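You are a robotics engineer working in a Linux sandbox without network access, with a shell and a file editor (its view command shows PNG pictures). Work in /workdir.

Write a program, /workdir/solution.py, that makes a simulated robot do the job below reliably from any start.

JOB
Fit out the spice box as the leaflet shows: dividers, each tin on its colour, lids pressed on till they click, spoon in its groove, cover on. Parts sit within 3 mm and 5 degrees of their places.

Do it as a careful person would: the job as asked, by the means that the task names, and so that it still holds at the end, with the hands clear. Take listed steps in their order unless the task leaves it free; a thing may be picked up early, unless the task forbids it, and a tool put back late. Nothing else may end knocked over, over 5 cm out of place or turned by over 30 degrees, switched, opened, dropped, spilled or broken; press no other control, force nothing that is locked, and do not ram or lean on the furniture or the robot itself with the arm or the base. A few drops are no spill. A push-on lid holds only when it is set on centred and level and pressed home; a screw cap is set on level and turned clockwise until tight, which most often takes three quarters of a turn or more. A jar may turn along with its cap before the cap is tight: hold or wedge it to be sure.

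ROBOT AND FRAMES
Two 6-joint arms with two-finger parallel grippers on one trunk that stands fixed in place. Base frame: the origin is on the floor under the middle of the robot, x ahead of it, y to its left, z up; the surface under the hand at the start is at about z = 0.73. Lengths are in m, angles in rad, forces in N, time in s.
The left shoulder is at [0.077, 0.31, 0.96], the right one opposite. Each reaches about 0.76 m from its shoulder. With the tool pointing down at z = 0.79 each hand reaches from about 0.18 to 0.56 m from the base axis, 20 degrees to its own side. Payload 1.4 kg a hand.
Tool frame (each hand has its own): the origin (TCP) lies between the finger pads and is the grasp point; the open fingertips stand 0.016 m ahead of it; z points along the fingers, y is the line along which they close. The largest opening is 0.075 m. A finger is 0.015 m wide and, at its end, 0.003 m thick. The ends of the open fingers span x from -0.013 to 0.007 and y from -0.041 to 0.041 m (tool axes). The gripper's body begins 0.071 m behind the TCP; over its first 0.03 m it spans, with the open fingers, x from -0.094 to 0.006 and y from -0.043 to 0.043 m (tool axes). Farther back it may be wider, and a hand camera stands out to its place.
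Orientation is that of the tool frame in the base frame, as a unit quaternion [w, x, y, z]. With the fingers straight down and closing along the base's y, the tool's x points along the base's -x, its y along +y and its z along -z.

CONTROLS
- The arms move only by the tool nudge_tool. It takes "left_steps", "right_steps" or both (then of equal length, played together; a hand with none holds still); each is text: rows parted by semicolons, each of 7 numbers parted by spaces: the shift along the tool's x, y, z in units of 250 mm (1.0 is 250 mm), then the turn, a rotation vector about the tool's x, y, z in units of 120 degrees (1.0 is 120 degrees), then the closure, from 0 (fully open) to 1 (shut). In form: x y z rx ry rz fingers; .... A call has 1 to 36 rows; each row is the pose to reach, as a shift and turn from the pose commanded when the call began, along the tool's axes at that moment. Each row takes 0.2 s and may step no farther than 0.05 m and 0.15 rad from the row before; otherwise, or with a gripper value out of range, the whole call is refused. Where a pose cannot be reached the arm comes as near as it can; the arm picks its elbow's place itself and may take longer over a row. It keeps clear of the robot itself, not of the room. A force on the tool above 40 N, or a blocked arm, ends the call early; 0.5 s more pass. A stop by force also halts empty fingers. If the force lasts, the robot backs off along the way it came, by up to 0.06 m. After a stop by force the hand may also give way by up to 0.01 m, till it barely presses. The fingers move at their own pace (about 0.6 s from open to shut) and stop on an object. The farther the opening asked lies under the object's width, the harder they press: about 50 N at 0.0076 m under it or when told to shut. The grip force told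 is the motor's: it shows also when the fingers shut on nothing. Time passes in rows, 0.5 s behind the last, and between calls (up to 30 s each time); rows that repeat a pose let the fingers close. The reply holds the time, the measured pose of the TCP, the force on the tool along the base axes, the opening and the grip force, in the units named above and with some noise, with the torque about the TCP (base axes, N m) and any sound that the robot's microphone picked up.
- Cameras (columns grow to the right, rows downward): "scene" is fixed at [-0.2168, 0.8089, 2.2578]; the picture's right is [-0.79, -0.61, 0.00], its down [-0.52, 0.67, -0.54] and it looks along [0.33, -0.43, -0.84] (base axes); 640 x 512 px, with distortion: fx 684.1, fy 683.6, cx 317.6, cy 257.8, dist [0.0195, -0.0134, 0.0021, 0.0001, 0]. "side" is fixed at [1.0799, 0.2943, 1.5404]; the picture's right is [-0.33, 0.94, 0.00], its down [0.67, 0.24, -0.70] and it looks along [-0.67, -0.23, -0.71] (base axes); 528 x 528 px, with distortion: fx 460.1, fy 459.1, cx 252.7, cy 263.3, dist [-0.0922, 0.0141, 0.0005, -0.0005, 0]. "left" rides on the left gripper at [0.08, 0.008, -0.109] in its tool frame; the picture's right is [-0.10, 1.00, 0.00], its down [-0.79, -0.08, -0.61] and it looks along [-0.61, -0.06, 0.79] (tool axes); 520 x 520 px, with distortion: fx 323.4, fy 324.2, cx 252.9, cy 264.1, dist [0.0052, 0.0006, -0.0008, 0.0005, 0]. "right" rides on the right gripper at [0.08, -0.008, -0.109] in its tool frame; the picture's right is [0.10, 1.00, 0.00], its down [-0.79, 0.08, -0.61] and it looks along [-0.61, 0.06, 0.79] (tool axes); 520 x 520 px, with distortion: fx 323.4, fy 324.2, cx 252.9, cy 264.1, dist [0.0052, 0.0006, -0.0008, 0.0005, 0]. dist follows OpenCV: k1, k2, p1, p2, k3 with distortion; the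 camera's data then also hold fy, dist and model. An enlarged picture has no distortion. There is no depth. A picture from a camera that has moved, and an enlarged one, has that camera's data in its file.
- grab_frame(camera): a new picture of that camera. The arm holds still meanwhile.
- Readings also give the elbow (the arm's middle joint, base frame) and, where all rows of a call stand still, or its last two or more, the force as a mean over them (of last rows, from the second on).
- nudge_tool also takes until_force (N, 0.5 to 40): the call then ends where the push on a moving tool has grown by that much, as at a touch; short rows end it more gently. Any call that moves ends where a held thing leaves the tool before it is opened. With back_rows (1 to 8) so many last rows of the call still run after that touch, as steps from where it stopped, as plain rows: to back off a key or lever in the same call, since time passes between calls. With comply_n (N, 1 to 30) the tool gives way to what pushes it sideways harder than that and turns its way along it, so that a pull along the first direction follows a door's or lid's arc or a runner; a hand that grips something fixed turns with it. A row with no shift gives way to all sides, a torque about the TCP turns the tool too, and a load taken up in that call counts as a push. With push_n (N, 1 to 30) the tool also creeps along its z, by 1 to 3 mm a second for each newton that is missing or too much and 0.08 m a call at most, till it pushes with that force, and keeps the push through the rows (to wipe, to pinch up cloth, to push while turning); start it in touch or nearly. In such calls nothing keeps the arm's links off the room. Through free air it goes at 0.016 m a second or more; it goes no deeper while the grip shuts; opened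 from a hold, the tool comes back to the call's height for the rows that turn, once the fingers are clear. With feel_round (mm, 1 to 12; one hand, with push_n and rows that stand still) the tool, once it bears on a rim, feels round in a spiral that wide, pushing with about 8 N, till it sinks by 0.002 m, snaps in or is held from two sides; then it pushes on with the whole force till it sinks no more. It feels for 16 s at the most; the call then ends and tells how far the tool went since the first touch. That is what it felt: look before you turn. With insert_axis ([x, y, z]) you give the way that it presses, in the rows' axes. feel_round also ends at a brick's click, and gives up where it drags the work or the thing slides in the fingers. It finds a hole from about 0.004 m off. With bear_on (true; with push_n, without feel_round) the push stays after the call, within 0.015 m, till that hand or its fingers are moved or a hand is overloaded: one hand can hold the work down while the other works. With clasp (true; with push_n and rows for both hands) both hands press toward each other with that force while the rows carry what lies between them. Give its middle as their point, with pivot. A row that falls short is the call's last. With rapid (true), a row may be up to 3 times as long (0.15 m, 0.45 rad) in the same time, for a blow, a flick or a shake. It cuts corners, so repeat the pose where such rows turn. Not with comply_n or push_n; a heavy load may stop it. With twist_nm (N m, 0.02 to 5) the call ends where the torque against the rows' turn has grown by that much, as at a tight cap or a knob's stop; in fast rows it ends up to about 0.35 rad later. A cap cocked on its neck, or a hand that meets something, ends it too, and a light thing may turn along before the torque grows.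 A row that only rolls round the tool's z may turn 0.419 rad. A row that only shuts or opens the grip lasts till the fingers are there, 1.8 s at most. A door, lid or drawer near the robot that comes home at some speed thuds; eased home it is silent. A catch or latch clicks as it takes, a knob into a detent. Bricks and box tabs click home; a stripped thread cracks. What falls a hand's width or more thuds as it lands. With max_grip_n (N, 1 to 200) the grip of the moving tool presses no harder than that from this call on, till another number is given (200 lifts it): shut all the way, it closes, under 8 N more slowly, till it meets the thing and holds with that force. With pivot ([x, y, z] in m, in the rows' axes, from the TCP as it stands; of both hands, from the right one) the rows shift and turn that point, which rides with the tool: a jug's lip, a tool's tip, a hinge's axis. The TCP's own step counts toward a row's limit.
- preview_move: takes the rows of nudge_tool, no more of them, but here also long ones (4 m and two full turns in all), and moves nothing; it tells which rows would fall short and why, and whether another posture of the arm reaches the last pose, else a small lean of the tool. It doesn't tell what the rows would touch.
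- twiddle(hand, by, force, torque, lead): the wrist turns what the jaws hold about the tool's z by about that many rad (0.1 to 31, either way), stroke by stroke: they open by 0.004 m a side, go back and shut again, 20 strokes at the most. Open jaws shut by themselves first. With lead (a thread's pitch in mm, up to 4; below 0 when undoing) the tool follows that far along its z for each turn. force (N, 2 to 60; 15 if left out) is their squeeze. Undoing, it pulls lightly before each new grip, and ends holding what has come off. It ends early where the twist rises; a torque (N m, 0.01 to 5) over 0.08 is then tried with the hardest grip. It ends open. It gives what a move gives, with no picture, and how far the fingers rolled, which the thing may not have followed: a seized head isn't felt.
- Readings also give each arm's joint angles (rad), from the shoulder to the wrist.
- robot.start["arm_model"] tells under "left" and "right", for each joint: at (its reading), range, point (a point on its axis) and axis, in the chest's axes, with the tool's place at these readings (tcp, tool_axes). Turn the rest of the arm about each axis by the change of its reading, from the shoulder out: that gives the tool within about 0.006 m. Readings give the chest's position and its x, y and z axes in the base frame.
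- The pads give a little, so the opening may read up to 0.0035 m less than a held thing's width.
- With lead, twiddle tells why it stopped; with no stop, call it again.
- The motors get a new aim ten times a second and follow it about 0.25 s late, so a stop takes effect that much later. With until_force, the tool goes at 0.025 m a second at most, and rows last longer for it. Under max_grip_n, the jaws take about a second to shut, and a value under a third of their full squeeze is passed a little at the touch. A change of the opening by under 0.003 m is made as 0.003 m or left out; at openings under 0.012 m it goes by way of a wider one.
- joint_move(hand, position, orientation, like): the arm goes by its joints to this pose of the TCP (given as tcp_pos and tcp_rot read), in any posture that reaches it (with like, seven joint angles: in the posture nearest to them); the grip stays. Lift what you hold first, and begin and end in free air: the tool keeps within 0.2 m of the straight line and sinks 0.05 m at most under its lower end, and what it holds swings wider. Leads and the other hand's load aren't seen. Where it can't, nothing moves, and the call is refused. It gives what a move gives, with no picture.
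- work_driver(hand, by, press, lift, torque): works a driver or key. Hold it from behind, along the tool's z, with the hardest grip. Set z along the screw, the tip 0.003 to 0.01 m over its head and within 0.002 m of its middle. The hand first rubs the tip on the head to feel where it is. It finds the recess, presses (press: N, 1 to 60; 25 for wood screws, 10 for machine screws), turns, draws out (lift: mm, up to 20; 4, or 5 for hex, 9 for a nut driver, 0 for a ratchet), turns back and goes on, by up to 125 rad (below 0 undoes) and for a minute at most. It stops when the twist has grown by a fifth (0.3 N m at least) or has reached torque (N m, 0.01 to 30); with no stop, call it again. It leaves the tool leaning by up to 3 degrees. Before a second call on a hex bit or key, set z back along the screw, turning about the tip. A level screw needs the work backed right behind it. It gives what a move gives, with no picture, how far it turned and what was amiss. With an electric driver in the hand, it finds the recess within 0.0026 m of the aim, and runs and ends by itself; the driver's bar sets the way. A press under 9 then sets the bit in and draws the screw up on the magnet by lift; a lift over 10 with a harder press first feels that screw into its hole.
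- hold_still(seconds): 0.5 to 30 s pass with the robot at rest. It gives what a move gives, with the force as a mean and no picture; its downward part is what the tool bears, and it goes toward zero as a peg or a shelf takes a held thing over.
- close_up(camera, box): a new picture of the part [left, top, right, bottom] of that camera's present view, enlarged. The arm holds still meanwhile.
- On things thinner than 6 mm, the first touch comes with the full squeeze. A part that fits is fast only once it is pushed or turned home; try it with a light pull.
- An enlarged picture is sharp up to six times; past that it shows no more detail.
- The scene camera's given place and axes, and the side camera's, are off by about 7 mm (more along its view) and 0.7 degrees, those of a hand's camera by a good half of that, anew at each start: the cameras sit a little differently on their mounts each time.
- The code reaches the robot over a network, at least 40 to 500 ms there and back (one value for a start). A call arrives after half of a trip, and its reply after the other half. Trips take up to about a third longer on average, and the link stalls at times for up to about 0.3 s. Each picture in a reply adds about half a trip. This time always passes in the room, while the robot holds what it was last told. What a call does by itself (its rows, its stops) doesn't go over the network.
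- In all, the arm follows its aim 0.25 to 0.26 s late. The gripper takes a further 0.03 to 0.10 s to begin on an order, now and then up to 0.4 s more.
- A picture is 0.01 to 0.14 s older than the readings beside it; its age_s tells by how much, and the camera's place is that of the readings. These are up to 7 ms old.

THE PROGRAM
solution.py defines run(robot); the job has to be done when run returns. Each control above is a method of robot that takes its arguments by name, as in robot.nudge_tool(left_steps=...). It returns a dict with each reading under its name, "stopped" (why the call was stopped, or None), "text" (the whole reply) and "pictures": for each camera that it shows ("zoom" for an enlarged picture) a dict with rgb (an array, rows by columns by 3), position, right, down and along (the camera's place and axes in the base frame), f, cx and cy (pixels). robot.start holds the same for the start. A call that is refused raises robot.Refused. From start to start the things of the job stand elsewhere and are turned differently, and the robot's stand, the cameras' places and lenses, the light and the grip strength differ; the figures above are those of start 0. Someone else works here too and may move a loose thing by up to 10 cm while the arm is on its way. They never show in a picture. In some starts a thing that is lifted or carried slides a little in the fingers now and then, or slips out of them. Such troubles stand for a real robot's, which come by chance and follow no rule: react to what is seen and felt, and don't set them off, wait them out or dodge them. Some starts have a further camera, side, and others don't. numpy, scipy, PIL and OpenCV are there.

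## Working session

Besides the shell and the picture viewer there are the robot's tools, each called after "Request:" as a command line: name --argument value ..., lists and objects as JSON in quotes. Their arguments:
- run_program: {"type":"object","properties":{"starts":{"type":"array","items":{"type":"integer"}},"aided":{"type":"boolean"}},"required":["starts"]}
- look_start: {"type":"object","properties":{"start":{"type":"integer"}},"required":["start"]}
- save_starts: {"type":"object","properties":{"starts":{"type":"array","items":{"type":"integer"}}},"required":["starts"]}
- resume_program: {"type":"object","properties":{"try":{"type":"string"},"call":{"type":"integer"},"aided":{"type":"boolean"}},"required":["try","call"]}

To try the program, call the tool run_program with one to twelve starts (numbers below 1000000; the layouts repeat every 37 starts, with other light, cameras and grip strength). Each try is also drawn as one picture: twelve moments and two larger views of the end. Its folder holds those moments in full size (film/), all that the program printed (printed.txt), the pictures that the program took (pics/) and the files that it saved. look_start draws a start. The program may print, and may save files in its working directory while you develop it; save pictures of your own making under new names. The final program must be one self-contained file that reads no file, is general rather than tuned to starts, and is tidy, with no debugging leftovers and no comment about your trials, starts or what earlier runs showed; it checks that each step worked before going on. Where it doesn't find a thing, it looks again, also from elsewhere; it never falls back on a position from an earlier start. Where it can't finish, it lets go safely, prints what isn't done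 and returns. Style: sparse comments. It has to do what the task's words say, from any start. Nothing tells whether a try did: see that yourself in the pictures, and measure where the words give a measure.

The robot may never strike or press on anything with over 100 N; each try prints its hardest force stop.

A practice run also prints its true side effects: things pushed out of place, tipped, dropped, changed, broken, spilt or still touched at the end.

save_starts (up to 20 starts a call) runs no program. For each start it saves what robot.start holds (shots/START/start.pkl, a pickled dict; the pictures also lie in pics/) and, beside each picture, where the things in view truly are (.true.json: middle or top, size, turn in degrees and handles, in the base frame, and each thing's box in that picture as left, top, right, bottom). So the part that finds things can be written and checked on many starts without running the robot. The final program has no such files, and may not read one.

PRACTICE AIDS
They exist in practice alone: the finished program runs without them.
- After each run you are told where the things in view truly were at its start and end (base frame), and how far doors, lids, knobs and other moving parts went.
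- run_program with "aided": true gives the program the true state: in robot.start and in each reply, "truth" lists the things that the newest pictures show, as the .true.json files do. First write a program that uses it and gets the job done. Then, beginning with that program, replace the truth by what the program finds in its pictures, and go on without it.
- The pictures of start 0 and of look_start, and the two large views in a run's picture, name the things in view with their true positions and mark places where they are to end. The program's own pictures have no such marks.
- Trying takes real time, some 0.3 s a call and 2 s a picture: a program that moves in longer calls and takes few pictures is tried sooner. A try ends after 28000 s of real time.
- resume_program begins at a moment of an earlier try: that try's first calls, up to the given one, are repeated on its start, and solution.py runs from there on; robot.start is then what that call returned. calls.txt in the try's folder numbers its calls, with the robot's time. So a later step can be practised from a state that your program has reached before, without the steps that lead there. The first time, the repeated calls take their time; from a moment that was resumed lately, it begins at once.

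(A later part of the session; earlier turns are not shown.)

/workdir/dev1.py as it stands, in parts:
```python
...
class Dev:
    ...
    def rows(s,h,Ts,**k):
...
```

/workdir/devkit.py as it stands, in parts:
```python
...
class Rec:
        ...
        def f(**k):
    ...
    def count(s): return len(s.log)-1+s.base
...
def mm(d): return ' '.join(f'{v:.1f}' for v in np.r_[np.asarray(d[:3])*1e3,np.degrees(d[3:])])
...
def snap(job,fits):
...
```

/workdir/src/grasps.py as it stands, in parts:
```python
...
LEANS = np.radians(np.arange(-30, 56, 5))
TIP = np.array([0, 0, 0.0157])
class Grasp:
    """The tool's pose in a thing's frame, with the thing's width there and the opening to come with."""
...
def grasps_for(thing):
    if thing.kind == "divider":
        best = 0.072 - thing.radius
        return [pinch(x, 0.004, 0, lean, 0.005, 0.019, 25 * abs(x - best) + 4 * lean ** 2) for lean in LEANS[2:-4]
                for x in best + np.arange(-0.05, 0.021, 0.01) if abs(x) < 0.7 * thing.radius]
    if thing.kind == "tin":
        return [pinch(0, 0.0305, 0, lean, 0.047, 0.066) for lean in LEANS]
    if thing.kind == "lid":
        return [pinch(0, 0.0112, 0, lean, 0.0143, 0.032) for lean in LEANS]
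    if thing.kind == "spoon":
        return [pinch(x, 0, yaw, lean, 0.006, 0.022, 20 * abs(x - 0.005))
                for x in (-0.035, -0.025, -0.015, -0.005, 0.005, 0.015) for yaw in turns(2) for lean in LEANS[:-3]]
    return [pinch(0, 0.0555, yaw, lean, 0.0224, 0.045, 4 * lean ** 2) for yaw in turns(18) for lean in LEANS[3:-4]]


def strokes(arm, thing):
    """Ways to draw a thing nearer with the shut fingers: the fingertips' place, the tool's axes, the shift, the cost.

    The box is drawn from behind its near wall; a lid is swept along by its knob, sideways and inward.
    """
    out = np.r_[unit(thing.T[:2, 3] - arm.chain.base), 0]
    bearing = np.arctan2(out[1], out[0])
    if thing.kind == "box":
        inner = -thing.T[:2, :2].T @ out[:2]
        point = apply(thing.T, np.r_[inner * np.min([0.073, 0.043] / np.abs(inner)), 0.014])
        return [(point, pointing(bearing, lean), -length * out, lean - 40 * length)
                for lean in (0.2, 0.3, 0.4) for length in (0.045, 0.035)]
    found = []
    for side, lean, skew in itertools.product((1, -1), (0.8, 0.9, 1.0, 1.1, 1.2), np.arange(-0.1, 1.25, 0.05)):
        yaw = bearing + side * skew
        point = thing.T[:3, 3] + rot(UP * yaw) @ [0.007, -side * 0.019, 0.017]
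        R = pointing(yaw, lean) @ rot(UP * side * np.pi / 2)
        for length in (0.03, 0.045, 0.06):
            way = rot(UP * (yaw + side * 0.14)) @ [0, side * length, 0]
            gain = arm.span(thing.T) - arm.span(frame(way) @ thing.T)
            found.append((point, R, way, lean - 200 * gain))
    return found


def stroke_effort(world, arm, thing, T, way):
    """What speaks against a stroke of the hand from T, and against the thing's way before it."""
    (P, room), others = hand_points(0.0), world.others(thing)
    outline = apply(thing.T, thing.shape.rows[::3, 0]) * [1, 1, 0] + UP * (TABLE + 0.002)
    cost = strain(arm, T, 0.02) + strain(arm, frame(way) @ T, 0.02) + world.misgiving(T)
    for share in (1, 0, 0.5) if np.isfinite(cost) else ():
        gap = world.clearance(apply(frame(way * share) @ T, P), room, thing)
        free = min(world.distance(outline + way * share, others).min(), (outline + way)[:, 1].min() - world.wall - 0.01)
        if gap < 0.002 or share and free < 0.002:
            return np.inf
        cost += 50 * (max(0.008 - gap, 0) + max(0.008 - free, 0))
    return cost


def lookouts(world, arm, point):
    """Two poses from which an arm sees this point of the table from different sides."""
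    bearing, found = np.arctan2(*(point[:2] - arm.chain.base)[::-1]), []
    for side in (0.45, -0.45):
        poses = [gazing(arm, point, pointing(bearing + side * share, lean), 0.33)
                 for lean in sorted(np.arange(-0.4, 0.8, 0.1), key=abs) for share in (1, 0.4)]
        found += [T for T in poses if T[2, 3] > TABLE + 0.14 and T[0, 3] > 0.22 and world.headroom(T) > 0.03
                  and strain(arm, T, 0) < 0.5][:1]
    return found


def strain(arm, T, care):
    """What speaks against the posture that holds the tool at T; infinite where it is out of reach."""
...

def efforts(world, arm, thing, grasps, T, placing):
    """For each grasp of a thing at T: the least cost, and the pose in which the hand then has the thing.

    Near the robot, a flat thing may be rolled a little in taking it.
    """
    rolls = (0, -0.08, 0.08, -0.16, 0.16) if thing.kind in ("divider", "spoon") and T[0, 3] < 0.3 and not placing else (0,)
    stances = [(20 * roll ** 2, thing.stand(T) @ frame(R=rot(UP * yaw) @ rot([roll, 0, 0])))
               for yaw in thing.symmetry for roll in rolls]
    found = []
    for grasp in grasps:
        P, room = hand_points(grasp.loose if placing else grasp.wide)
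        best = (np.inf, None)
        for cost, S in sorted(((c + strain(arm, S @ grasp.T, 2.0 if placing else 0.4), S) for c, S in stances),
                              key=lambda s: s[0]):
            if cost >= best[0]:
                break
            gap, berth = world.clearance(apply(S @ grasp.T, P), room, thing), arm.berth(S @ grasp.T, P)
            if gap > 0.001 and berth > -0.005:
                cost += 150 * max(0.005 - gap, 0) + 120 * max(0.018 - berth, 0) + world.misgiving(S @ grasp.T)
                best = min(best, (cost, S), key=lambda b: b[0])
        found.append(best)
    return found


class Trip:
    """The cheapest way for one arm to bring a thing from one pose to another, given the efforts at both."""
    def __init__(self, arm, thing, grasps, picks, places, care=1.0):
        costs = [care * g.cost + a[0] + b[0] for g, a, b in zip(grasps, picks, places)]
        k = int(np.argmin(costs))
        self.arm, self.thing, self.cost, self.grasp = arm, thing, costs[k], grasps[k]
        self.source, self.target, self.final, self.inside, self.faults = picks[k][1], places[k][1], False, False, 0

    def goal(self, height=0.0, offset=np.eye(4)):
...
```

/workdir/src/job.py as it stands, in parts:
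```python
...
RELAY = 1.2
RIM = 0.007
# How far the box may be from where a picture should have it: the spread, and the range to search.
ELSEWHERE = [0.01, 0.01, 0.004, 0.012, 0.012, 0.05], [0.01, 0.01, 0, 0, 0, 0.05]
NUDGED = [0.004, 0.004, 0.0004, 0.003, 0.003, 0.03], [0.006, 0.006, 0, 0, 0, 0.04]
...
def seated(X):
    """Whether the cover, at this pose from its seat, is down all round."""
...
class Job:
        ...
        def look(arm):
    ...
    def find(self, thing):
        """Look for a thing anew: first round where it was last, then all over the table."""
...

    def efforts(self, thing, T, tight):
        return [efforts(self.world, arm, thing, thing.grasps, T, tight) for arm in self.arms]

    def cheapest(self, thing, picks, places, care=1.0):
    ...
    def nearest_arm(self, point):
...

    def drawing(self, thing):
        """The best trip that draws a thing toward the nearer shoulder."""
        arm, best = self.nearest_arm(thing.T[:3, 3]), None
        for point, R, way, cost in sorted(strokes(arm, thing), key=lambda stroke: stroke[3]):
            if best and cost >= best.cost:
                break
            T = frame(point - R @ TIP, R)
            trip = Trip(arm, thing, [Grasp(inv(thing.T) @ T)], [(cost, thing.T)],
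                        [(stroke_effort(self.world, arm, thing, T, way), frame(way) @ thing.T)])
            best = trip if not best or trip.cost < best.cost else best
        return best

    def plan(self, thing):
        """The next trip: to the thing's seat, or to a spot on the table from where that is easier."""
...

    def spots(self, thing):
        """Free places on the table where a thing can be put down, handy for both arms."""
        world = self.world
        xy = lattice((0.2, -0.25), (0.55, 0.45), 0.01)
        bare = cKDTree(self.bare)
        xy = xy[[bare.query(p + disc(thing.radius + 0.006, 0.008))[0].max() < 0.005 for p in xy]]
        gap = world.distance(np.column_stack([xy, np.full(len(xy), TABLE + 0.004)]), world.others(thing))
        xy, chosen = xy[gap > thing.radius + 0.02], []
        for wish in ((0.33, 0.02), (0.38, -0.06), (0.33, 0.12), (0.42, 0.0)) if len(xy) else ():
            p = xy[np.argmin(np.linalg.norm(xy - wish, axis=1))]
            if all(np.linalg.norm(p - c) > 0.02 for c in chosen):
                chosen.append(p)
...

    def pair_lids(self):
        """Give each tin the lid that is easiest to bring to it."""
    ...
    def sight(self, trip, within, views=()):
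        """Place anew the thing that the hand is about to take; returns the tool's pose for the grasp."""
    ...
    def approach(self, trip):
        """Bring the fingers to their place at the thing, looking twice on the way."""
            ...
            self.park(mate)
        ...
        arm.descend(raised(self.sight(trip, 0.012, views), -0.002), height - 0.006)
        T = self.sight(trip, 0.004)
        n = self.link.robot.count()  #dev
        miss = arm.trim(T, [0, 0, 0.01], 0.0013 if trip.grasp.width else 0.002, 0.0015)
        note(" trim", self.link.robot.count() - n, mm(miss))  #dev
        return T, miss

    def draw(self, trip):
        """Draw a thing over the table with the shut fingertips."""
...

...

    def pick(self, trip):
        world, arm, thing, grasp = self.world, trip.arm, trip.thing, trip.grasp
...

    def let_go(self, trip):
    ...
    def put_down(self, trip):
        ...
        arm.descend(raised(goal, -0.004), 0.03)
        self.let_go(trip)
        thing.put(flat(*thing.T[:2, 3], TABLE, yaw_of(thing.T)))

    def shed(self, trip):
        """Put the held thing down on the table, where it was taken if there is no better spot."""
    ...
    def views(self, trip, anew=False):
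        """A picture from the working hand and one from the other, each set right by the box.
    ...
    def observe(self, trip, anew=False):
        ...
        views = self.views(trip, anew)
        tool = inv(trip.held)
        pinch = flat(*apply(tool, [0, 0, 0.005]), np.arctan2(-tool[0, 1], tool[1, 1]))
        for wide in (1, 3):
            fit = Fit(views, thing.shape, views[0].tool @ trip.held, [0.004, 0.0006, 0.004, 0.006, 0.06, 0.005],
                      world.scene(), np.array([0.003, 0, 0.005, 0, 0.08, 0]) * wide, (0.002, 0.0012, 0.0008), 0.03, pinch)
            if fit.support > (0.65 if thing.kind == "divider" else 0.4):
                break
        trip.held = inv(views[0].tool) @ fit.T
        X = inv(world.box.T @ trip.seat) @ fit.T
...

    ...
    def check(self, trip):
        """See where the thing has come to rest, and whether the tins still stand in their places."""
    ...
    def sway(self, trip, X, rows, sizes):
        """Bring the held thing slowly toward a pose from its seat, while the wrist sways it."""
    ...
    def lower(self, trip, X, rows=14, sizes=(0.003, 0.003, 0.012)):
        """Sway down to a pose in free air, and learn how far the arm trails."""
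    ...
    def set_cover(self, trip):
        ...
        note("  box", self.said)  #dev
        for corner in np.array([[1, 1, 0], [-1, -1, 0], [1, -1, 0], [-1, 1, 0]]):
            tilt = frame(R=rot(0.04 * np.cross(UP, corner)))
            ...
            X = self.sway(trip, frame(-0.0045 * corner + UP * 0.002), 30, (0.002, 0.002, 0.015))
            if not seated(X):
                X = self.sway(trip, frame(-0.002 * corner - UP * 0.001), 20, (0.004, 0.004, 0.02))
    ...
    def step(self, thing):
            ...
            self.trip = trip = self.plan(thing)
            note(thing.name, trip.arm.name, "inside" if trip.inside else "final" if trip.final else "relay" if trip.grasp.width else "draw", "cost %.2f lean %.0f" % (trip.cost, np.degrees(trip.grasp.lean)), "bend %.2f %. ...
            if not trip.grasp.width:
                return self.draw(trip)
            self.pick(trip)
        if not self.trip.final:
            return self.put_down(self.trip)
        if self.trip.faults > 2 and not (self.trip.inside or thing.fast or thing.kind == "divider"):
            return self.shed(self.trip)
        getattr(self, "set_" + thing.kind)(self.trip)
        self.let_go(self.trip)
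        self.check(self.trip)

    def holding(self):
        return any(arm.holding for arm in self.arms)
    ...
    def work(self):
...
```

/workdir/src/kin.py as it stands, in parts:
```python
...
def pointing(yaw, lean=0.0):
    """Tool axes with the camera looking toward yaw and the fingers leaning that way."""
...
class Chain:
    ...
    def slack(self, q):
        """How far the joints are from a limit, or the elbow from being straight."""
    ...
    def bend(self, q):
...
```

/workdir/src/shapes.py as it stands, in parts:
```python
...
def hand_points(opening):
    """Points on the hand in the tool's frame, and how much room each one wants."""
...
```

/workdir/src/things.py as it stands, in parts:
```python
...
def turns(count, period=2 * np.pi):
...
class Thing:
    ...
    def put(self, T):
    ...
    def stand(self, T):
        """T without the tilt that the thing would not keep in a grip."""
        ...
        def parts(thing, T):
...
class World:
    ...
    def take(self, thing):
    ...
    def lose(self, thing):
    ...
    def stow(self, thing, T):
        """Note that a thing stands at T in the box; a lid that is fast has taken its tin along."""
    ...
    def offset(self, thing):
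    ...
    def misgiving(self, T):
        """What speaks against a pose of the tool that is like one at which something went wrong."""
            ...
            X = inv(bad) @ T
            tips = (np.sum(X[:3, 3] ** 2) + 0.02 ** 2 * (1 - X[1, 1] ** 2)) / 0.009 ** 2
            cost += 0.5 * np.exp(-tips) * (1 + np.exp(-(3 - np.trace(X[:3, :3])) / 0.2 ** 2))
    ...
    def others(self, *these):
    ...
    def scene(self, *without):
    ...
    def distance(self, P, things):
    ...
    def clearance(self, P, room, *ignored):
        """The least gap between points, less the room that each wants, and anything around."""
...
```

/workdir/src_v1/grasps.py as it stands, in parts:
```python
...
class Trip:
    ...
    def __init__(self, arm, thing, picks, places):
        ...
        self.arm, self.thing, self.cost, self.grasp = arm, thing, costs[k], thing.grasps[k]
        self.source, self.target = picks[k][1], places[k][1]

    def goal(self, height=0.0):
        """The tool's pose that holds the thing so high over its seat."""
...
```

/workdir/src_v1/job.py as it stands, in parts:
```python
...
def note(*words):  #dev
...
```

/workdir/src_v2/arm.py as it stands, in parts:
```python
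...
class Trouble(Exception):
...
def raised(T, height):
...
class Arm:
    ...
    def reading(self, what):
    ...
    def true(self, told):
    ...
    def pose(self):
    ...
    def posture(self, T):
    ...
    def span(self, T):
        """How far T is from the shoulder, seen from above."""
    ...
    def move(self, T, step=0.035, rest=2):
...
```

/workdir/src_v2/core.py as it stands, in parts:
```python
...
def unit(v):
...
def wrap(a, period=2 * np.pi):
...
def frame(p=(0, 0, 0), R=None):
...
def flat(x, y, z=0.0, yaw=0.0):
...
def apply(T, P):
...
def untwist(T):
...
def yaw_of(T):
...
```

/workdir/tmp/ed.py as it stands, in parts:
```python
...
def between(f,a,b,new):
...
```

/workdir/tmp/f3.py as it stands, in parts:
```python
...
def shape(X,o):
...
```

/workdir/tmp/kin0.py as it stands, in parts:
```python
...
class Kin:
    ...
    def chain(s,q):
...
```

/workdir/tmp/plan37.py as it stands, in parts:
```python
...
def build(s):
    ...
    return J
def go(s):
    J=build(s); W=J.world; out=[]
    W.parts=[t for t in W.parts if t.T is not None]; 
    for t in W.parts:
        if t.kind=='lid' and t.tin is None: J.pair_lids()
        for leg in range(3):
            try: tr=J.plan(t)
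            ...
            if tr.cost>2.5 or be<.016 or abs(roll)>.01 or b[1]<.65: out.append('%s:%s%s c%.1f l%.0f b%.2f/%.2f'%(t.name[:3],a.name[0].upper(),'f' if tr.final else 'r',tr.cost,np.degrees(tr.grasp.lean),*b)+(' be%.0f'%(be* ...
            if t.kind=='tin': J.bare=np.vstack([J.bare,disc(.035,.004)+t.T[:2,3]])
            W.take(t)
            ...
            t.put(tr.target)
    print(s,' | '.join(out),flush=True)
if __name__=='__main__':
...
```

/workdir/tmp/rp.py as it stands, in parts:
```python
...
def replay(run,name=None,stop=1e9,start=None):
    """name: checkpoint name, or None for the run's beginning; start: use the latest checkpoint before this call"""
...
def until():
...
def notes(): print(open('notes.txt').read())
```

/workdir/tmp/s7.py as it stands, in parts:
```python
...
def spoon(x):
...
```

```bash
cd /workdir && cp -r src src_v3 && cat > tmp/e1.py <<'E'
from tmp.ed import *
between('grasps.py','def strokes(arm, thing):','def lookouts','''def strokes(arm, thing):
    """Ways to draw a thing nearer: the first pose of what draws it, its shifts from there, and the cost.

    The shut fingers draw the box from behind its near wall.
    The spoon rakes a lid in by its knob, which it holds in the hollow between bowl and handle.
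    """
    out = np.r_[unit(thing.T[:2, 3] - arm.chain.base), 0]
    bearing, found = np.arctan2(out[1], out[0]), []
    if thing.kind == "box":
        inner = -thing.T[:2, :2].T @ out[:2]
        point = apply(thing.T, np.r_[inner * np.min([0.073, 0.043] / np.abs(inner)), 0.014])
        for lean, length in itertools.product((0.2, 0.3, 0.4), (0.05, 0.035)):
            R = pointing(bearing, lean)
            found.append((frame(point - R @ TIP, R), np.outer([0.25, 0.5, 0.75, 1], -length * out), lean - 40 * length))
        return found
    for side, skew, length in itertools.product((1, -1), (0, 0.15, -0.15), (0.075, 0.055, 0.035)):
        S = flat(*thing.T[:3, 3] + UP * 0.012, bearing + skew) @ flat(-0.014, -side * 0.018)
        legs = (np.outer([0, 0.2, 0.5, 0.75, 1], [-length, side * length, 0]) + [0, side * 0.012, 0]) @ S[:3, :3].T
        found.append((S, legs, 30 * arm.span(frame(legs[-1]) @ thing.T) - 20))
    return found


def stroke_effort(world, arm, thing, T, legs):
    """What speaks against a stroke of the hand from T, and against the thing's way before it."""
    (P, room), others = hand_points(0.0), world.others(thing, world.spoon)
    outline = apply(thing.T, thing.shape.rows[::3, 0]) * [1, 1, 0] + UP * (TABLE + 0.002)
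    cost = strain(arm, T, 0.02) + strain(arm, frame(legs[-1]) @ T, 0.02) + world.misgiving(T)
    for way in (legs[-1], legs[-3], np.zeros(3)) if np.isfinite(cost) else ():
        gap = world.clearance(apply(frame(way) @ T, P), room, thing, world.spoon)
        free = min(world.distance(outline + way, others).min(), (outline + way)[:, 1].min() - world.wall - 0.01)
        if gap < 0.002 or way.any() and free < 0.002:
            return np.inf
        cost += 50 * (max(0.008 - gap, 0) + max(0.008 - free, 0))
    return cost


def best_stroke(world, arm, thing, hold):
    """The cost, the tool's first pose and the shifts of the best stroke; hold is the tool's pose in what draws."""
    best = np.inf, None, None
    for S, legs, cost in sorted(strokes(arm, thing), key=lambda stroke: stroke[2]):
        if cost < best[0]:
            best = min(best, (cost + stroke_effort(world, arm, thing, S @ hold, legs), S @ hold, legs), key=lambda b: b[0])
    return best


''')
sub('grasps.py','''        return [pinch(x, 0, yaw, lean, 0.006, 0.022, 20 * abs(x - 0.005))
                for x in (-0.035, -0.025, -0.015, -0.005, 0.005, 0.015) for yaw in turns(2) for lean in LEANS[:-3]]''',
'''        ways = [*itertools.product(np.arange(-0.035, 0.02, 0.01), turns(2), LEANS[:-4]),
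                *itertools.product((-0.045, -0.035), [0], LEANS[-4:-1])]
        return [pinch(x, 0, yaw, lean, 0.006, 0.02, 20 * abs(x - 0.005)) for x, yaw, lean in ways]''')
sub('grasps.py','''        self.source, self.target, self.final, self.inside, self.faults = picks[k][1], places[k][1], False, False, 0
''','''        self.source, self.target = picks[k][1], places[k][1]
        self.final, self.inside, self.errand, self.faults = False, False, None, 0
''')
between('job.py','    def drawing(self, thing):','    def spots(','''    def plan(self, thing, errand=None):
        """The next trip: to the thing's seat or its errand, or to a spot on the table from where that is easier."""
        world, box = self.world, self.world.box
        inside = thing.kind != "cover" and np.linalg.norm(world.offset(thing)[:3, 3]) < 0.009
        picks, places = self.efforts(thing, thing.T, inside), self.efforts(thing, box.T @ thing.seat, True)
        if errand:
            places = [[(best_stroke(world, arm, errand, g.T)[0], errand.T) if g.lean > 0.55 and g.T[0, 2] > 0 else (np.inf, None)
                       for g in thing.grasps] for arm in self.arms]
        trip = self.cheapest(thing, picks, picks if inside else places)
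        trip.final, trip.inside, trip.errand, total = True, inside, errand, trip.cost
        if total > RELAY + 0.2 and thing.kind != "divider" and not inside:
            for spot in self.spots(thing):
                first = self.cheapest(thing, picks, self.efforts(thing, spot, True), 0.4)
                second = self.cheapest(thing, self.efforts(thing, spot, False), places)
                if RELAY + first.cost + second.cost < total:
                    trip, total = first, RELAY + first.cost + second.cost
        far = not np.isfinite(total) or trip.grasp.lean > 0.8 or trip.grasp.lean > 0.6 and thing.tries > 3
        if thing.kind == "lid" and far and not inside and not world.spoon.done:
            if world.spoon.T is None:
                self.find(world.spoon)
            with contextlib.suppress(Trouble):
                return self.plan(world.spoon, thing)
        if not np.isfinite(trip.cost):
            raise Trouble(f"the {thing.name} is out of reach")
        turn = yaw_of(inv(box.T @ thing.seat) @ trip.target)
        if len(thing.symmetry) < 3:
            turn = min(thing.symmetry, key=lambda yaw: abs(wrap(yaw - turn)))
        trip.box, trip.seat = box, thing.seat @ flat(0, 0, 0, turn)
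        return trip

''')
sub('job.py','''        T = self.sight(trip, 0.004)
        n = self''','''        T = self.sight(trip, 0.004)
        note(" down", "%.1f" % ((arm.pose() - T)[2, 3] * 1e3), arm.reading("wrist_force"))  #dev
        high = apply(arm.pose(), TIP)[2] > max(apply(T, TIP)[2] + 0.003, TABLE + 0.008)
        if trip.thing.kind == "spoon" and not trip.inside and high and arm.reading("wrist_force")[2] > 8:
            raise Trouble("a finger stands on something beside the spoon")
        n = self''')
between('job.py','    def draw(self, trip):','    def pick(','''    def draw(self, arm, thing, hold):
        """Draw a thing nearer over the table, with the shut fingers or with what they hold."""
        cost, T, legs = best_stroke(self.world, arm, thing, hold)
        note(" draw", thing.name, arm.name, "cost %.2f" % cost, "r %.3f" % arm.span(thing.T), None if legs is None else legs[-1] * 1e3)  #dev
        if not np.isfinite(cost):
            raise Trouble(f"the {thing.name} cannot be drawn nearer")
        trip = Trip(arm, thing, [Grasp(inv(thing.T) @ T)], [(cost, thing.T)], [(0, frame(legs[-1]) @ thing.T)])
        self.trip = self.trip or trip
        self.approach(trip)
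        def peek(tag):  #dev
            if thing.kind != "lid": return  #dev
            view = arm.look(); fit = self.world.fit(thing, thing.T, view, 0.025); thing.put(thing.stand(fit.T))  #dev
            sp = Fit([view], self.world.spoon.shape, arm.pose() @ inv(hold), [1e-5] * 6); snap(self, [sp, fit])  #dev
            note("  peek", tag, "%.2f" % fit.support, "lid in spoon frame", (hold @ inv(arm.pose()) @ fit.T)[:3, 3] * 1e3, "moved", mm(untwist(inv(T0) @ fit.T)), "c", self.link.robot.count())  #dev
        T0 = thing.T; peek("down")  #dev
        start, tip, lead, way = arm.true(arm.aim), apply(arm.pose(), TIP), np.zeros(3), unit(legs[-1])
        for k, shift in enumerate([*legs, *[legs[-1]] * 3]):
            arm.move(frame(shift + lead) @ start, 0.003, 0)
            miss = tip + shift - apply(arm.pose(), TIP)
            note("   miss", miss * 1e3, arm.reading("wrist_force"))  #dev
            if k >= len(legs) - 1 and miss @ way < 0.003:
                break
            lead += 0.7 * np.clip(miss, [-0.012, -0.012, -0.004], [0.012, 0.012, 0.004])
        thing.put(frame(legs[-1] * .85) @ thing.T); peek("end"); thing.put(T0)  #dev
        arm.move(frame(-0.005 * way) @ arm.pose(), rest=1)
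        arm.move(raised(arm.pose(), 0.05), 0.008)
        thing.put(frame(legs[-1] - 0.008 * way) @ thing.T)
        self.world.lose(thing)

    def draw_box(self):
        """Draw the box a little nearer if it stands at the end of the arms' reach."""
        world, box = self.world, self.world.box
        places = [self.efforts(d, box.T @ d.seat, True) for d in world.dividers]
        if max(self.cheapest(d, p, p).cost for d, p in zip(world.dividers, places)) > 4:
            self.draw(self.nearest_arm(box.T[:3, 3]), box, np.eye(4))

    def rake(self, trip):
        """Rake a lid that lies out of reach nearer with the spoon, and put the spoon down again."""
        lid, trip.errand, trip.faults = trip.errand, None, 3
        self.draw(trip.arm, lid, inv(trip.held))
        self.shed(trip)

''')
sub('job.py','''        tool = inv(trip.held)
        pinch = flat(*apply(tool, [0, 0, 0.005]), np.arctan2(-tool[0, 1], tool[1, 1]))
        for wide in (1, 3):
            fit = Fit(views, thing.shape, views[0].tool @ trip.held, [0.004, 0.0006, 0.004, 0.006, 0.06, 0.005],
                      world.scene(), np.array([0.003, 0, 0.005, 0, 0.08, 0]) * wide, (0.002, 0.0012, 0.0008), 0.03, pinch)
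            if fit.support > (0.65 if thing.kind == "divider" else 0.4):
                break
''','''        long, fits = len(thing.symmetry) < 3, []
        for slip, wide in [(0, 1), (0, 3)] + [(x, 2) for x in (0.012, -0.012, 0.024, -0.024, 0.036, -0.036) if long]:
            tool = inv(trip.held @ flat(slip, 0))
            pinch = flat(*apply(tool, [0, 0, 0.005]), np.arctan2(-tool[0, 1], tool[1, 1]))
            fits.append(Fit(views, thing.shape, views[0].tool @ inv(tool), [0.004, 0.0006, 0.004, 0.006, 0.06, 0.005],
                            world.scene(), np.array([0.003, 0, 0.005, 0, 0.08, 0]) * wide, FINE, 0.03, pinch))
            if fits[-1].support > (0.65 if long else 0.45):
                break
        fit = max(fits, key=lambda f: f.support)
''')
sub('job.py','(0.002, 0.0012, 0.0008)','FINE',9)
sub('job.py','RIM = 0.007\n','RIM = 0.007\nFINE = (0.002, 0.0012, 0.0008)\n')
between('job.py','        for corner in np.array([[1, 1, 0], [-1, -1, 0]','            if not seated(X):','''        for corner in np.array([[1, 1, 0], [-1, 1, 0]] * 2) @ trip.seat[:3, :3]:
            tilt = frame(R=rot(0.06 * np.cross(UP, corner)))
            for height in (0.042, 0.026):
                self.lower(trip, frame(0.003 * corner + UP * height) @ tilt)
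            for height in (0.0085, 0.005, 0.002):
                X = self.sway(trip, frame(0.003 * corner + UP * height) @ tilt, 14, (0.002, 0.002, 0.008))
                if apply(X, corner * [0.0995, 0.08775, 0])[2] < 0.0045:
                    break
            self.sway(trip, frame(-0.006 * corner + UP * height) @ tilt, 14, (0.002, 0.002, 0.012))
            X = self.sway(trip, frame(-0.005 * corner + UP * 0.001), 30, (0.002, 0.002, 0.015))
''')
sub('job.py','''"inside" if trip.inside else "final" if trip.final else "relay" if trip.grasp.width else "draw",''','''"inside" if trip.inside else "rake" if trip.errand else "final" if trip.final else "relay",''')
sub('job.py','''note(thing.name, trip.arm.name,''','''note(trip.thing.name, trip.arm.name,''')
between('job.py','''            if not trip.grasp.width:
                return self.draw(trip)''','        self.let_go(self.trip)','''            self.pick(trip)
        trip, thing = self.trip, self.trip.thing
        if trip.errand:
            return self.rake(trip)
        if not trip.final:
            return self.put_down(trip)
        if trip.faults > 2 and not (trip.inside or thing.fast or thing.kind == "divider"):
            return self.shed(trip)
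        getattr(self, "set_" + thing.kind)(trip)
''')
sub('job.py','''        self.let_go(self.trip)
        self.check(self.trip)''','''        self.let_go(trip)
        self.check(trip)''')
sub('things.py','''            tips = (np.sum(X[:3, 3] ** 2) + 0.02 ** 2 * (1 - X[1, 1] ** 2)) / 0.009 ** 2''','''            tips = (np.sum(X[:3, 3] ** 2) + 0.02 ** 2 * (1 - X[1, 1] ** 2)) / 0.013 ** 2''')
E
./py tmp/e1.py && ./py tmp/t1.py >/dev/null 2>&1; cat > tmp/t1.py <<'E'
from tmp.rp import *
J=replay('042_start34','S',80); W=J.world; W.parts=[W.spoon,W.cover]
import job
job.Job.approach.__code__
with until(): J.work()
notes()
E
sed -i 's/            if not np.isfinite(tr.cost): pass//' tmp/plan37.py; ./py - <<'E'
s=open('/workdir/tmp/plan37.py').read()
s=s.replace("for leg in range(3):","for leg in range(6):")
s=s.replace("""            if t.kind=='tin': J.bare""","""            if tr.thing is not t:
                out.append('spoon:%s%s c%.1f l%.0f x%.0f'%(a.name[0].upper(),'rake' if tr.errand else 'r',tr.cost,np.degrees(tr.grasp.lean),apply(tr.grasp.T,[0,0,.0105])[0]*1e3))
                if tr.errand:
                    c,T,legs=best_stroke(W,a,t,tr.grasp.T); r=a.span(t.T); t.put(frame(legs[-1]-.012*unit(legs[-1]))@t.T); out.append('r %.3f->%.3f bend %.2f'%(r,a.span(t.T),a.chain.bend(a.posture(T))))
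                else: tr.thing.put(tr.target)
                continue
            if t.kind=='tin': J.bare""")
open('/workdir/tmp/plan37.py','w').write(s)
E
time ./py tmp/plan37.py 11 13 23
```

```text
Traceback (most recent call last):
  File "/workdir/tmp/plan37.py", line 49, in <module>
    for s in sys.argv[1:]: go(int(s))
                           ~~^^^^^^^^
  File "/workdir/tmp/plan37.py", line 32, in go
    try: tr=J.plan(t)
            ~~~~~~^^^
  File "/workdir/src/job.py", line 166, in plan
    inside = thing.kind != "cover" and np.linalg.norm(world.offset(thing)[:3, 3]) < 0.009
                                                      ~~~~~~~~~~~~^^^^^^^
  File "/workdir/src/things.py", line 92, in offset
    return inv(self.box.T @ thing.seat) @ thing.T
           ~~~~~~~~~~~~~~~~~~~~~~~~~~~~~^~~~~~~~~
ValueError: matmul: Input operand 1 does not have enough dimensions (has 0, gufunc core with signature (n?,k),(k,m?)->(n?,m?) requires 1)

real	1m49.409s
user	1m49.513s
sys	0m0.052s
```

```bash
cd /workdir && ./py - <<'E'
s=open('/workdir/tmp/plan37.py').read()
s=s.replace("""    W.parts=[t for t in W.parts if t.T is not None]; 
    for t in W.parts:
        if t.kind=='lid' and t.tin is None: J.pair_lids()
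""","""    for k in range(len(W.parts)):
        if k==9: J.pair_lids()
        t=W.parts[k]
        if t.T is None: continue
""").replace("def go(s):\n","def go(s):\n    t0=time.time()\n").replace("print(s,' | '","print(s,'%.0fs'%(time.time()-t0),' | '")
open('/workdir/tmp/plan37.py','w').write(s)
E
./py -m cProfile -s cumtime tmp/plan37.py 13 2>&1 | head -40 | cut -c1-220
```

```text
13 71s gre:Rf c3.1 l35 b0.62/0.83 | lid:XXX
         27313431 function calls (27297118 primitive calls) in 72.019 seconds

   Ordered by: cumulative time

   ncalls  tottime  percall  cumtime  percall filename:lineno(function)
    523/1    0.005    0.000   72.020   72.020 {built-in method builtins.exec}
        1    0.000    0.000   72.020   72.020 plan37.py:1(<module>)
        1    0.001    0.001   71.360   71.360 plan37.py:26(go)
      124    0.002    0.000   68.048    0.549 job.py:153(efforts)
      248    0.311    0.001   68.047    0.274 grasps.py:112(efforts)
    17/16    0.002    0.000   66.604    4.163 job.py:163(plan)
    14889    0.249    0.000   37.895    0.003 things.py:129(clearance)
    14925    5.284    0.000   37.601    0.003 things.py:121(distance)
    22940    0.120    0.000   28.249    0.001 {built-in method builtins.sorted}
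    99480    0.231    0.000   28.119    0.000 grasps.py:124(<genexpr>)
    78004    0.930    0.000   28.118    0.000 grasps.py:97(strain)
   155868    7.630    0.000   24.103    0.000 fit.py:87(distance)
   143252    1.296    0.000   23.409    0.000 arm.py:95(posture)
   107472    0.308    0.000   19.880    0.000 arm.py:99(slack)
  1724585   14.847    0.000   14.847    0.000 {method 'reduce' of 'numpy.ufunc' objects}
   143252    7.171    0.000   14.635    0.000 kin.py:54(joints)
   757274    3.723    0.000   10.904    0.000 _linalg.py:2623(norm)
   452251    0.268    0.000    7.618    0.000 {method 'max' of 'numpy.ndarray' objects}
   452251    0.171    0.000    7.349    0.000 _methods.py:41(_amax)
   603871    0.915    0.000    6.490    0.000 core.py:23(rot)
   603871    4.879    0.000    4.879    0.000 {Rodrigues}
        1    0.000    0.000    4.581    4.581 job.py:207(pair_lids)
   646801    1.158    0.000    3.563    0.000 core.py:31(frame)
   299168    1.494    0.000    2.999    0.000 core.py:43(inv)
   143254    0.210    0.000    2.874    0.000 core.py:51(twist)
        5    1.181    0.236    2.794    0.559 job.py:193(spots)
   394992    2.478    0.000    2.725    0.000 core.py:47(apply)
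   143674    1.868    0.000    2.552    0.000 _index_tricks_impl.py:344(__getitem__)
   649362    1.736    0.000    2.414    0.000 _twodim_base_impl.py:176(eye)
   286517    0.482    0.000    2.176    0.000 fromnumeric.py:2241(clip)
   214944    1.219    0.000    1.932    0.000 kin.py:74(slack)
   312345    0.279    0.000    1.841    0.000 fromnumeric.py:51(_wrapfunc)
   170757    0.257    0.000    1.700    0.000 fromnumeric.py:3190(min)
       71    0.003    0.000    1.655    0.023 __init__.py:1(<module>)
```

```bash
cd /workdir && cat > tmp/t2.py <<'E'
from tmp.plan37 import *
np.set_printoptions(precision=2)
for s in (11,13,23):
    J=build(s); W=J.world
    for t in W.dividers+W.tins: W.take(t)
    lid=max((l for l in W.lids if l.T is not None),key=lambda l:J.nearest_arm(l.T[:3,3]).span(l.T))
    for l in W.lids:
        if l.T is not None and J.nearest_arm(l.T[:3,3]).span(l.T)<.69: W.take(l)
    arm=J.nearest_arm(lid.T[:3,3]); print(s,arm.name,lid.T[:3,3],'%.3f'%arm.span(lid.T),'spoon',W.spoon.T[:3,3],np.degrees(yaw_of(W.spoon.T)))
    for x in (-.045,):
      for lean in (.6,.7,.8,.87,.96):
        g=pinch(x,0,0,lean,.006,.02)
        S,legs,c=strokes(arm,lid)[0]; T=S@g.T
        print(x,lean,'g.T02 %.2f'%g.T[0,2],'slack %.2f %.2f'%(arm.slack(T),arm.slack(raised(T,.03))),'bend %.2f'%arm.chain.bend(arm.posture(T)),'best %.2f'%best_stroke(W,arm,lid,g.T)[0],
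          'pick',np.array([efforts(W,arm,W.spoon,[g],flat(*(arm.chain.base+r*unit(lid.T[:2,3]-arm.chain.base)),TABLE,yaw_of(S)),False)[0][0] for r in (.4,.45,.5,.55,.6)]))
E
./py tmp/t2.py; sed -n 54,80p src/kin.py
```

```text
11 right [ 0.79 -0.18  0.73] 0.735 spoon [0.41 0.07 0.74] -76.0
-0.045 0.6 g.T02 0.56 slack -0.09 -0.09 bend 0.00 best inf pick [0. 0. 0. 0. 0.]
-0.045 0.7 g.T02 0.64 slack -0.09 -0.09 bend 0.00 best inf pick [0. 0. 0. 0. 0.]
-0.045 0.8 g.T02 0.72 slack 0.05 0.05 bend 0.39 best 0.82 pick [0. 0. 0. 0. 0.]
-0.045 0.87 g.T02 0.76 slack 0.13 0.13 bend 0.61 best -0.10 pick [inf inf inf inf inf]
-0.045 0.96 g.T02 0.82 slack 0.20 0.21 bend 0.79 best inf pick [inf inf inf inf inf]
13 right [ 0.76 -0.07  0.73] 0.738 spoon [0.32 0.25 0.74] 110.0
-0.045 0.6 g.T02 0.56 slack -0.09 -0.09 bend 0.00 best inf pick [0. 0. 0. 0. 0.]
-0.045 0.7 g.T02 0.64 slack -0.09 -0.09 bend 0.00 best inf pick [0. 0. 0. 0. 0.]
-0.045 0.8 g.T02 0.72 slack 0.03 0.02 bend 0.33 best inf pick [0. 0. 0. 0. 0.]
-0.045 0.87 g.T02 0.76 slack 0.12 0.12 bend 0.57 best 0.13 pick [inf inf inf inf inf]
-0.045 0.96 g.T02 0.82 slack 0.19 0.19 bend 0.76 best inf pick [inf inf inf inf inf]
23 right [ 0.79 -0.28  0.73] 0.731 spoon [ 0.36 -0.06  0.73] -84.0
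-0.045 0.6 g.T02 0.56 slack -0.09 -0.09 bend 0.00 best inf pick [0. 0. 0. 0. 0.]
-0.045 0.7 g.T02 0.64 slack -0.09 -0.09 bend 0.00 best inf pick [0. 0. 0. 0. 0.]
-0.045 0.8 g.T02 0.72 slack 0.08 0.08 bend 0.47 best 0.35 pick [0. 0. 0. 0. 0.]
-0.045 0.87 g.T02 0.76 slack 0.15 0.15 bend 0.66 best -0.35 pick [inf inf inf inf inf]
-0.045 0.96 g.T02 0.82 slack 0.22 0.22 bend 0.83 best inf pick [inf inf inf inf inf]
    def joints(self, T):
        P = self.point
        W = apply(T, self.wrist)
        az = np.arctan2(W[1] - P[0, 1], W[0] - P[0, 0])
        R = rot(-UP * az) @ T[:3, :3]
        pitch, side = np.arctan2(-R[2, 2], R[0, 2]), np.arcsin(np.clip(R[1, 2], -1, 1))
        hand = P[4, 0] - P[3, 0]
        x = np.hypot(*(W[:2] - P[0, :2])) - (P[1, 0] - P[0, 0]) - hand * np.cos(pitch)
        z = W[2] - P[1, 2] + hand * np.sin(pitch)
        a, fore = P[2, 0] - P[1, 0], P[3] - P[2]
        b = np.hypot(fore[0], fore[2])
        c = np.clip((x * x + z * z - a * a - b * b) / (2 * a * b), -1, 1)
        bend = np.arccos(c)
        upper = np.arctan2(-z, x) - np.arctan2(b * np.sin(bend), a + b * c)
        elbow = bend + np.arctan2(fore[2], fore[0])
        rest = (rot([0, pitch, 0]) @ rot(UP * side)).T @ R @ self.tip[:3, :3].T
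        roll = np.arctan2(rest[2, 1], rest[1, 1])
        return STRETCHED + [az * self.axis[0, 2], upper, elbow, wrap(pitch - upper - elbow),
                            side * self.axis[4, 2], roll * self.axis[5, 0]]

    def slack(self, q):
        """How far the joints are from a limit, or the elbow from being straight."""
        return min(*(q - self.range[:, 0]), *(self.range[:, 1] - q), (self.bend(q) - 0.26) / 2.7)

    def bend(self, q):
        fore = self.point[3] - self.point[2]
        return q[2] - np.arctan2(fore[2], fore[0])
```

```bash
cd /workdir && cat > tmp/e2.py <<'E'
from tmp.ed import *
sub('grasps.py','''    for side, skew, length in itertools.product((1, -1), (0, 0.15, -0.15), (0.075, 0.055, 0.035)):
        S = flat(*thing.T[:3, 3] + UP * 0.012, bearing + skew) @ flat(-0.014, -side * 0.018)
        legs = (np.outer([0, 0.2, 0.5, 0.75, 1], [-length, side * length, 0]) + [0, side * 0.012, 0]) @ S[:3, :3].T
        found.append((S, legs, 30 * arm.span(frame(legs[-1]) @ thing.T) - 20))
''','''    for side, skew, pitch, length in itertools.product((1, -1), (0, 0.15, -0.15), (0, 0.07), (0.075, 0.055, 0.035)):
        knob = flat(*thing.T[:3, 3] + UP * 0.012, bearing + skew)
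        legs = (np.outer([0, 0.2, 0.5, 0.75, 1], [-length, side * length, 0]) + [0, side * 0.012, 0]) @ knob[:3, :3].T
        S = knob @ frame(R=rot([0, -pitch, 0])) @ flat(-0.015, -side * 0.018)
        found.append((S, legs, 30 * arm.span(frame(legs[-1]) @ thing.T) - 20))
''')
sub('grasps.py','''*itertools.product((-0.045, -0.035), [0], LEANS[-4:-1])]''','''(-0.046, 0, 0.7), (-0.046, 0, 0.8)]''')
sub('grasps.py','''        ways = [*itertools.product(np.arange(-0.035, 0.02, 0.01), turns(2), LEANS[:-4]),
                (-0.046''','''        ways = [*itertools.product(np.arange(-0.035, 0.02, 0.01), turns(2), LEANS[:-3]), (-0.046''')
sub('grasps.py','''def efforts(world, arm, thing, grasps, T, placing):
    """For each grasp of a thing at T: the least cost, and the pose in which the hand then has the thing.

    Near the robot, a flat thing may be rolled a little in taking it.
''','''def efforts(world, arm, thing, grasps, T, placing, before=None):
    """For each grasp of a thing at T: the least cost, and the pose in which the hand then has the thing.

    Grasps that failed `before` are passed over. Near the robot, a flat thing may be rolled a little in taking it.
''')
sub('grasps.py','''    found = []
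    for grasp in grasps:
        P, room = hand_points(grasp.loose if placing else grasp.wide)
        best = (np.inf, None)
        for cost, S in sorted(((c + strain(arm, S @ grasp.T, 2.0 if placing else 0.4), S) for c, S in stances),
                              key=lambda s: s[0]):
''','''    found = [(np.inf, None)] * len(grasps)
    for k, grasp in enumerate(grasps):
        if before and before[k][1] is None:
            continue
        P, room = hand_points(grasp.loose if placing else grasp.wide)
        best = found[k]
        for cost, S in sorted(((c + strain(arm, S @ grasp.T, 2.0 if placing else 0.4), S) for c, S in stances),
                              key=lambda s: s[0]):
''')
sub('grasps.py','''        found.append(best)
    return found


class Trip''','''        found[k] = best
    return found


class Trip''')
sub('job.py','''    def efforts(self, thing, T, tight):
        return [efforts(self.world, arm, thing, thing.grasps, T, tight) for arm in self.arms]
''','''    def efforts(self, thing, T, tight, before=(None, None)):
        return [efforts(self.world, arm, thing, thing.grasps, T, tight, b) for arm, b in zip(self.arms, before)]
''')
sub('job.py','''            places = [[(best_stroke(world, arm, errand, g.T)[0], errand.T) if g.lean > 0.55 and g.T[0, 2] > 0 else (np.inf, None)
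                       for g in thing.grasps] for arm in self.arms]
''','''            places = [[best_stroke(world, arm, errand, g.T)[:2] if g.T[0, 3] < -0.05 and g.T[0, 2] > 0.6 else (np.inf, None)
                       for g in thing.grasps] for arm in self.arms]
''')
sub('job.py','''                first = self.cheapest(thing, picks, self.efforts(thing, spot, True), 0.4)
                second = self.cheapest(thing, self.efforts(thing, spot, False), places)
                if RELAY + first.cost + second.cost < total:
                    trip, total = first, RELAY + first.cost + second.cost
''','''                rest = RELAY + self.cheapest(thing, self.efforts(thing, spot, False, places), places).cost
                if rest < total:
                    first = self.cheapest(thing, picks, self.efforts(thing, spot, True, picks), 0.4)
                    if first.cost + rest < total:
                        trip, total = first, first.cost + rest
''')
E
./py tmp/e2.py; ./py tmp/plan37.py 11 13 & ./py tmp/plan37.py 23; wait
```

```text
11 38s lon:Lf c3.6 l20 b1.63/0.64 | sho:Lf c3.3 l25 b1.83/0.76 | sho:Lf c2.5 l20 b2.00/0.95 | red:Rf c4.4 l40 b2.10/0.76 | spoon:Lr c0.1 l0 x5 | lid:Rf c4.1 l40 b1.87/0.00 | spoon:Rrake c4.1 l40 x-46 | r 0.715->0.641 bend 0.56 | lid:Rf c7.4 l46 b1.97/0.00 | spoon:Rrake c7.4 l46 x-46 | r 0.735->0.661 bend 0.55 | lid:Rf c6.6 l45 b0.60/0.98
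23 47s lid:XXX | spoon:Lr c0.2 l10 x5 | lid:Rf c2.6 l40 b1.87/0.00 | spoon:Rrake c2.6 l40 x-46 | r 0.667->0.593 bend 0.90 | lid:Rf c5.5 l40 b1.87/0.00 | spoon:Rrake c5.5 l40 x-46 | r 0.731->0.669 bend 0.40 | lid:Rf c2.4 l40 b1.87/0.00 | spoon:Rrake c2.4 l40 x-46 | r 0.669->0.594 bend 1.03 | spo:Lf c2.7 l25 b1.75/0.69
13 27s gre:Rf c3.1 l35 b0.62/0.83 | spoon:Lr c0.1 l0 x5 | lid:Rf c7.6 l46 b2.34/0.00 | spoon:Rrake c7.6 l46 x-46 | r 0.738->0.664 bend 0.51 | lid:Rr c3.3 l45 b0.54/1.74
```

```bash
cd /workdir && cat > tmp/t2.py <<'E'
from tmp.plan37 import *
np.set_printoptions(precision=3)
J=build(23); W=J.world
for t in W.dividers+W.tins: W.take(t); W.stow(t,W.box.T@t.seat)
for t in W.others(): 
    if t.kind in('lid','box','cover','spoon','rack'): print(t.kind,t.T[:3,3],[round(a.span(t.T),3) for a in J.arms])
J.pair_lids()
for l in W.parts[9:15]:
    if l.T is None: continue
    print(l.T[:2,3],[[round(float(e[0]),1) for e in E] for E in J.efforts(l,l.T,False)][1][6:])
E
./py tmp/t2.py; ls shots/23/pics
```

```text
box [0.48  0.081 0.74 ] [0.474, 0.567]
rack [0.4   0.359 0.73 ] [0.345, 0.741]
lid [ 0.571 -0.071  0.73 ] [0.631, 0.56]
lid [0.658 0.043 0.73 ] [0.651, 0.689]
lid [ 0.791 -0.277  0.73 ] [0.931, 0.731]
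lid [ 0.669 -0.027  0.73 ] [0.691, 0.667]
spoon [ 0.362 -0.061  0.73 ] [0.471, 0.385]
cover [0.565 0.368 0.73 ] [0.51, 0.837]
[ 0.571 -0.071] [inf, inf, inf, inf, 0.9, 0.1, 0.0, 0.0, 0.0, 0.0, 0.0, inf]
[0.658 0.043] [inf, inf, inf, inf, inf, inf, inf, inf, inf, inf, inf, inf]
[ 0.669 -0.027] [inf, inf, inf, inf, inf, inf, inf, inf, inf, 1.6, 0.2, inf]
[ 0.791 -0.277] [inf, inf, inf, inf, inf, inf, inf, inf, inf, inf, inf, inf]
000_left.json
000_left.png
000_left.true.json
000_right.json
000_right.png
000_right.true.json
000_scene.json
000_scene.png
000_scene.true.json
000_side.json
000_side.png
000_side.true.json
```

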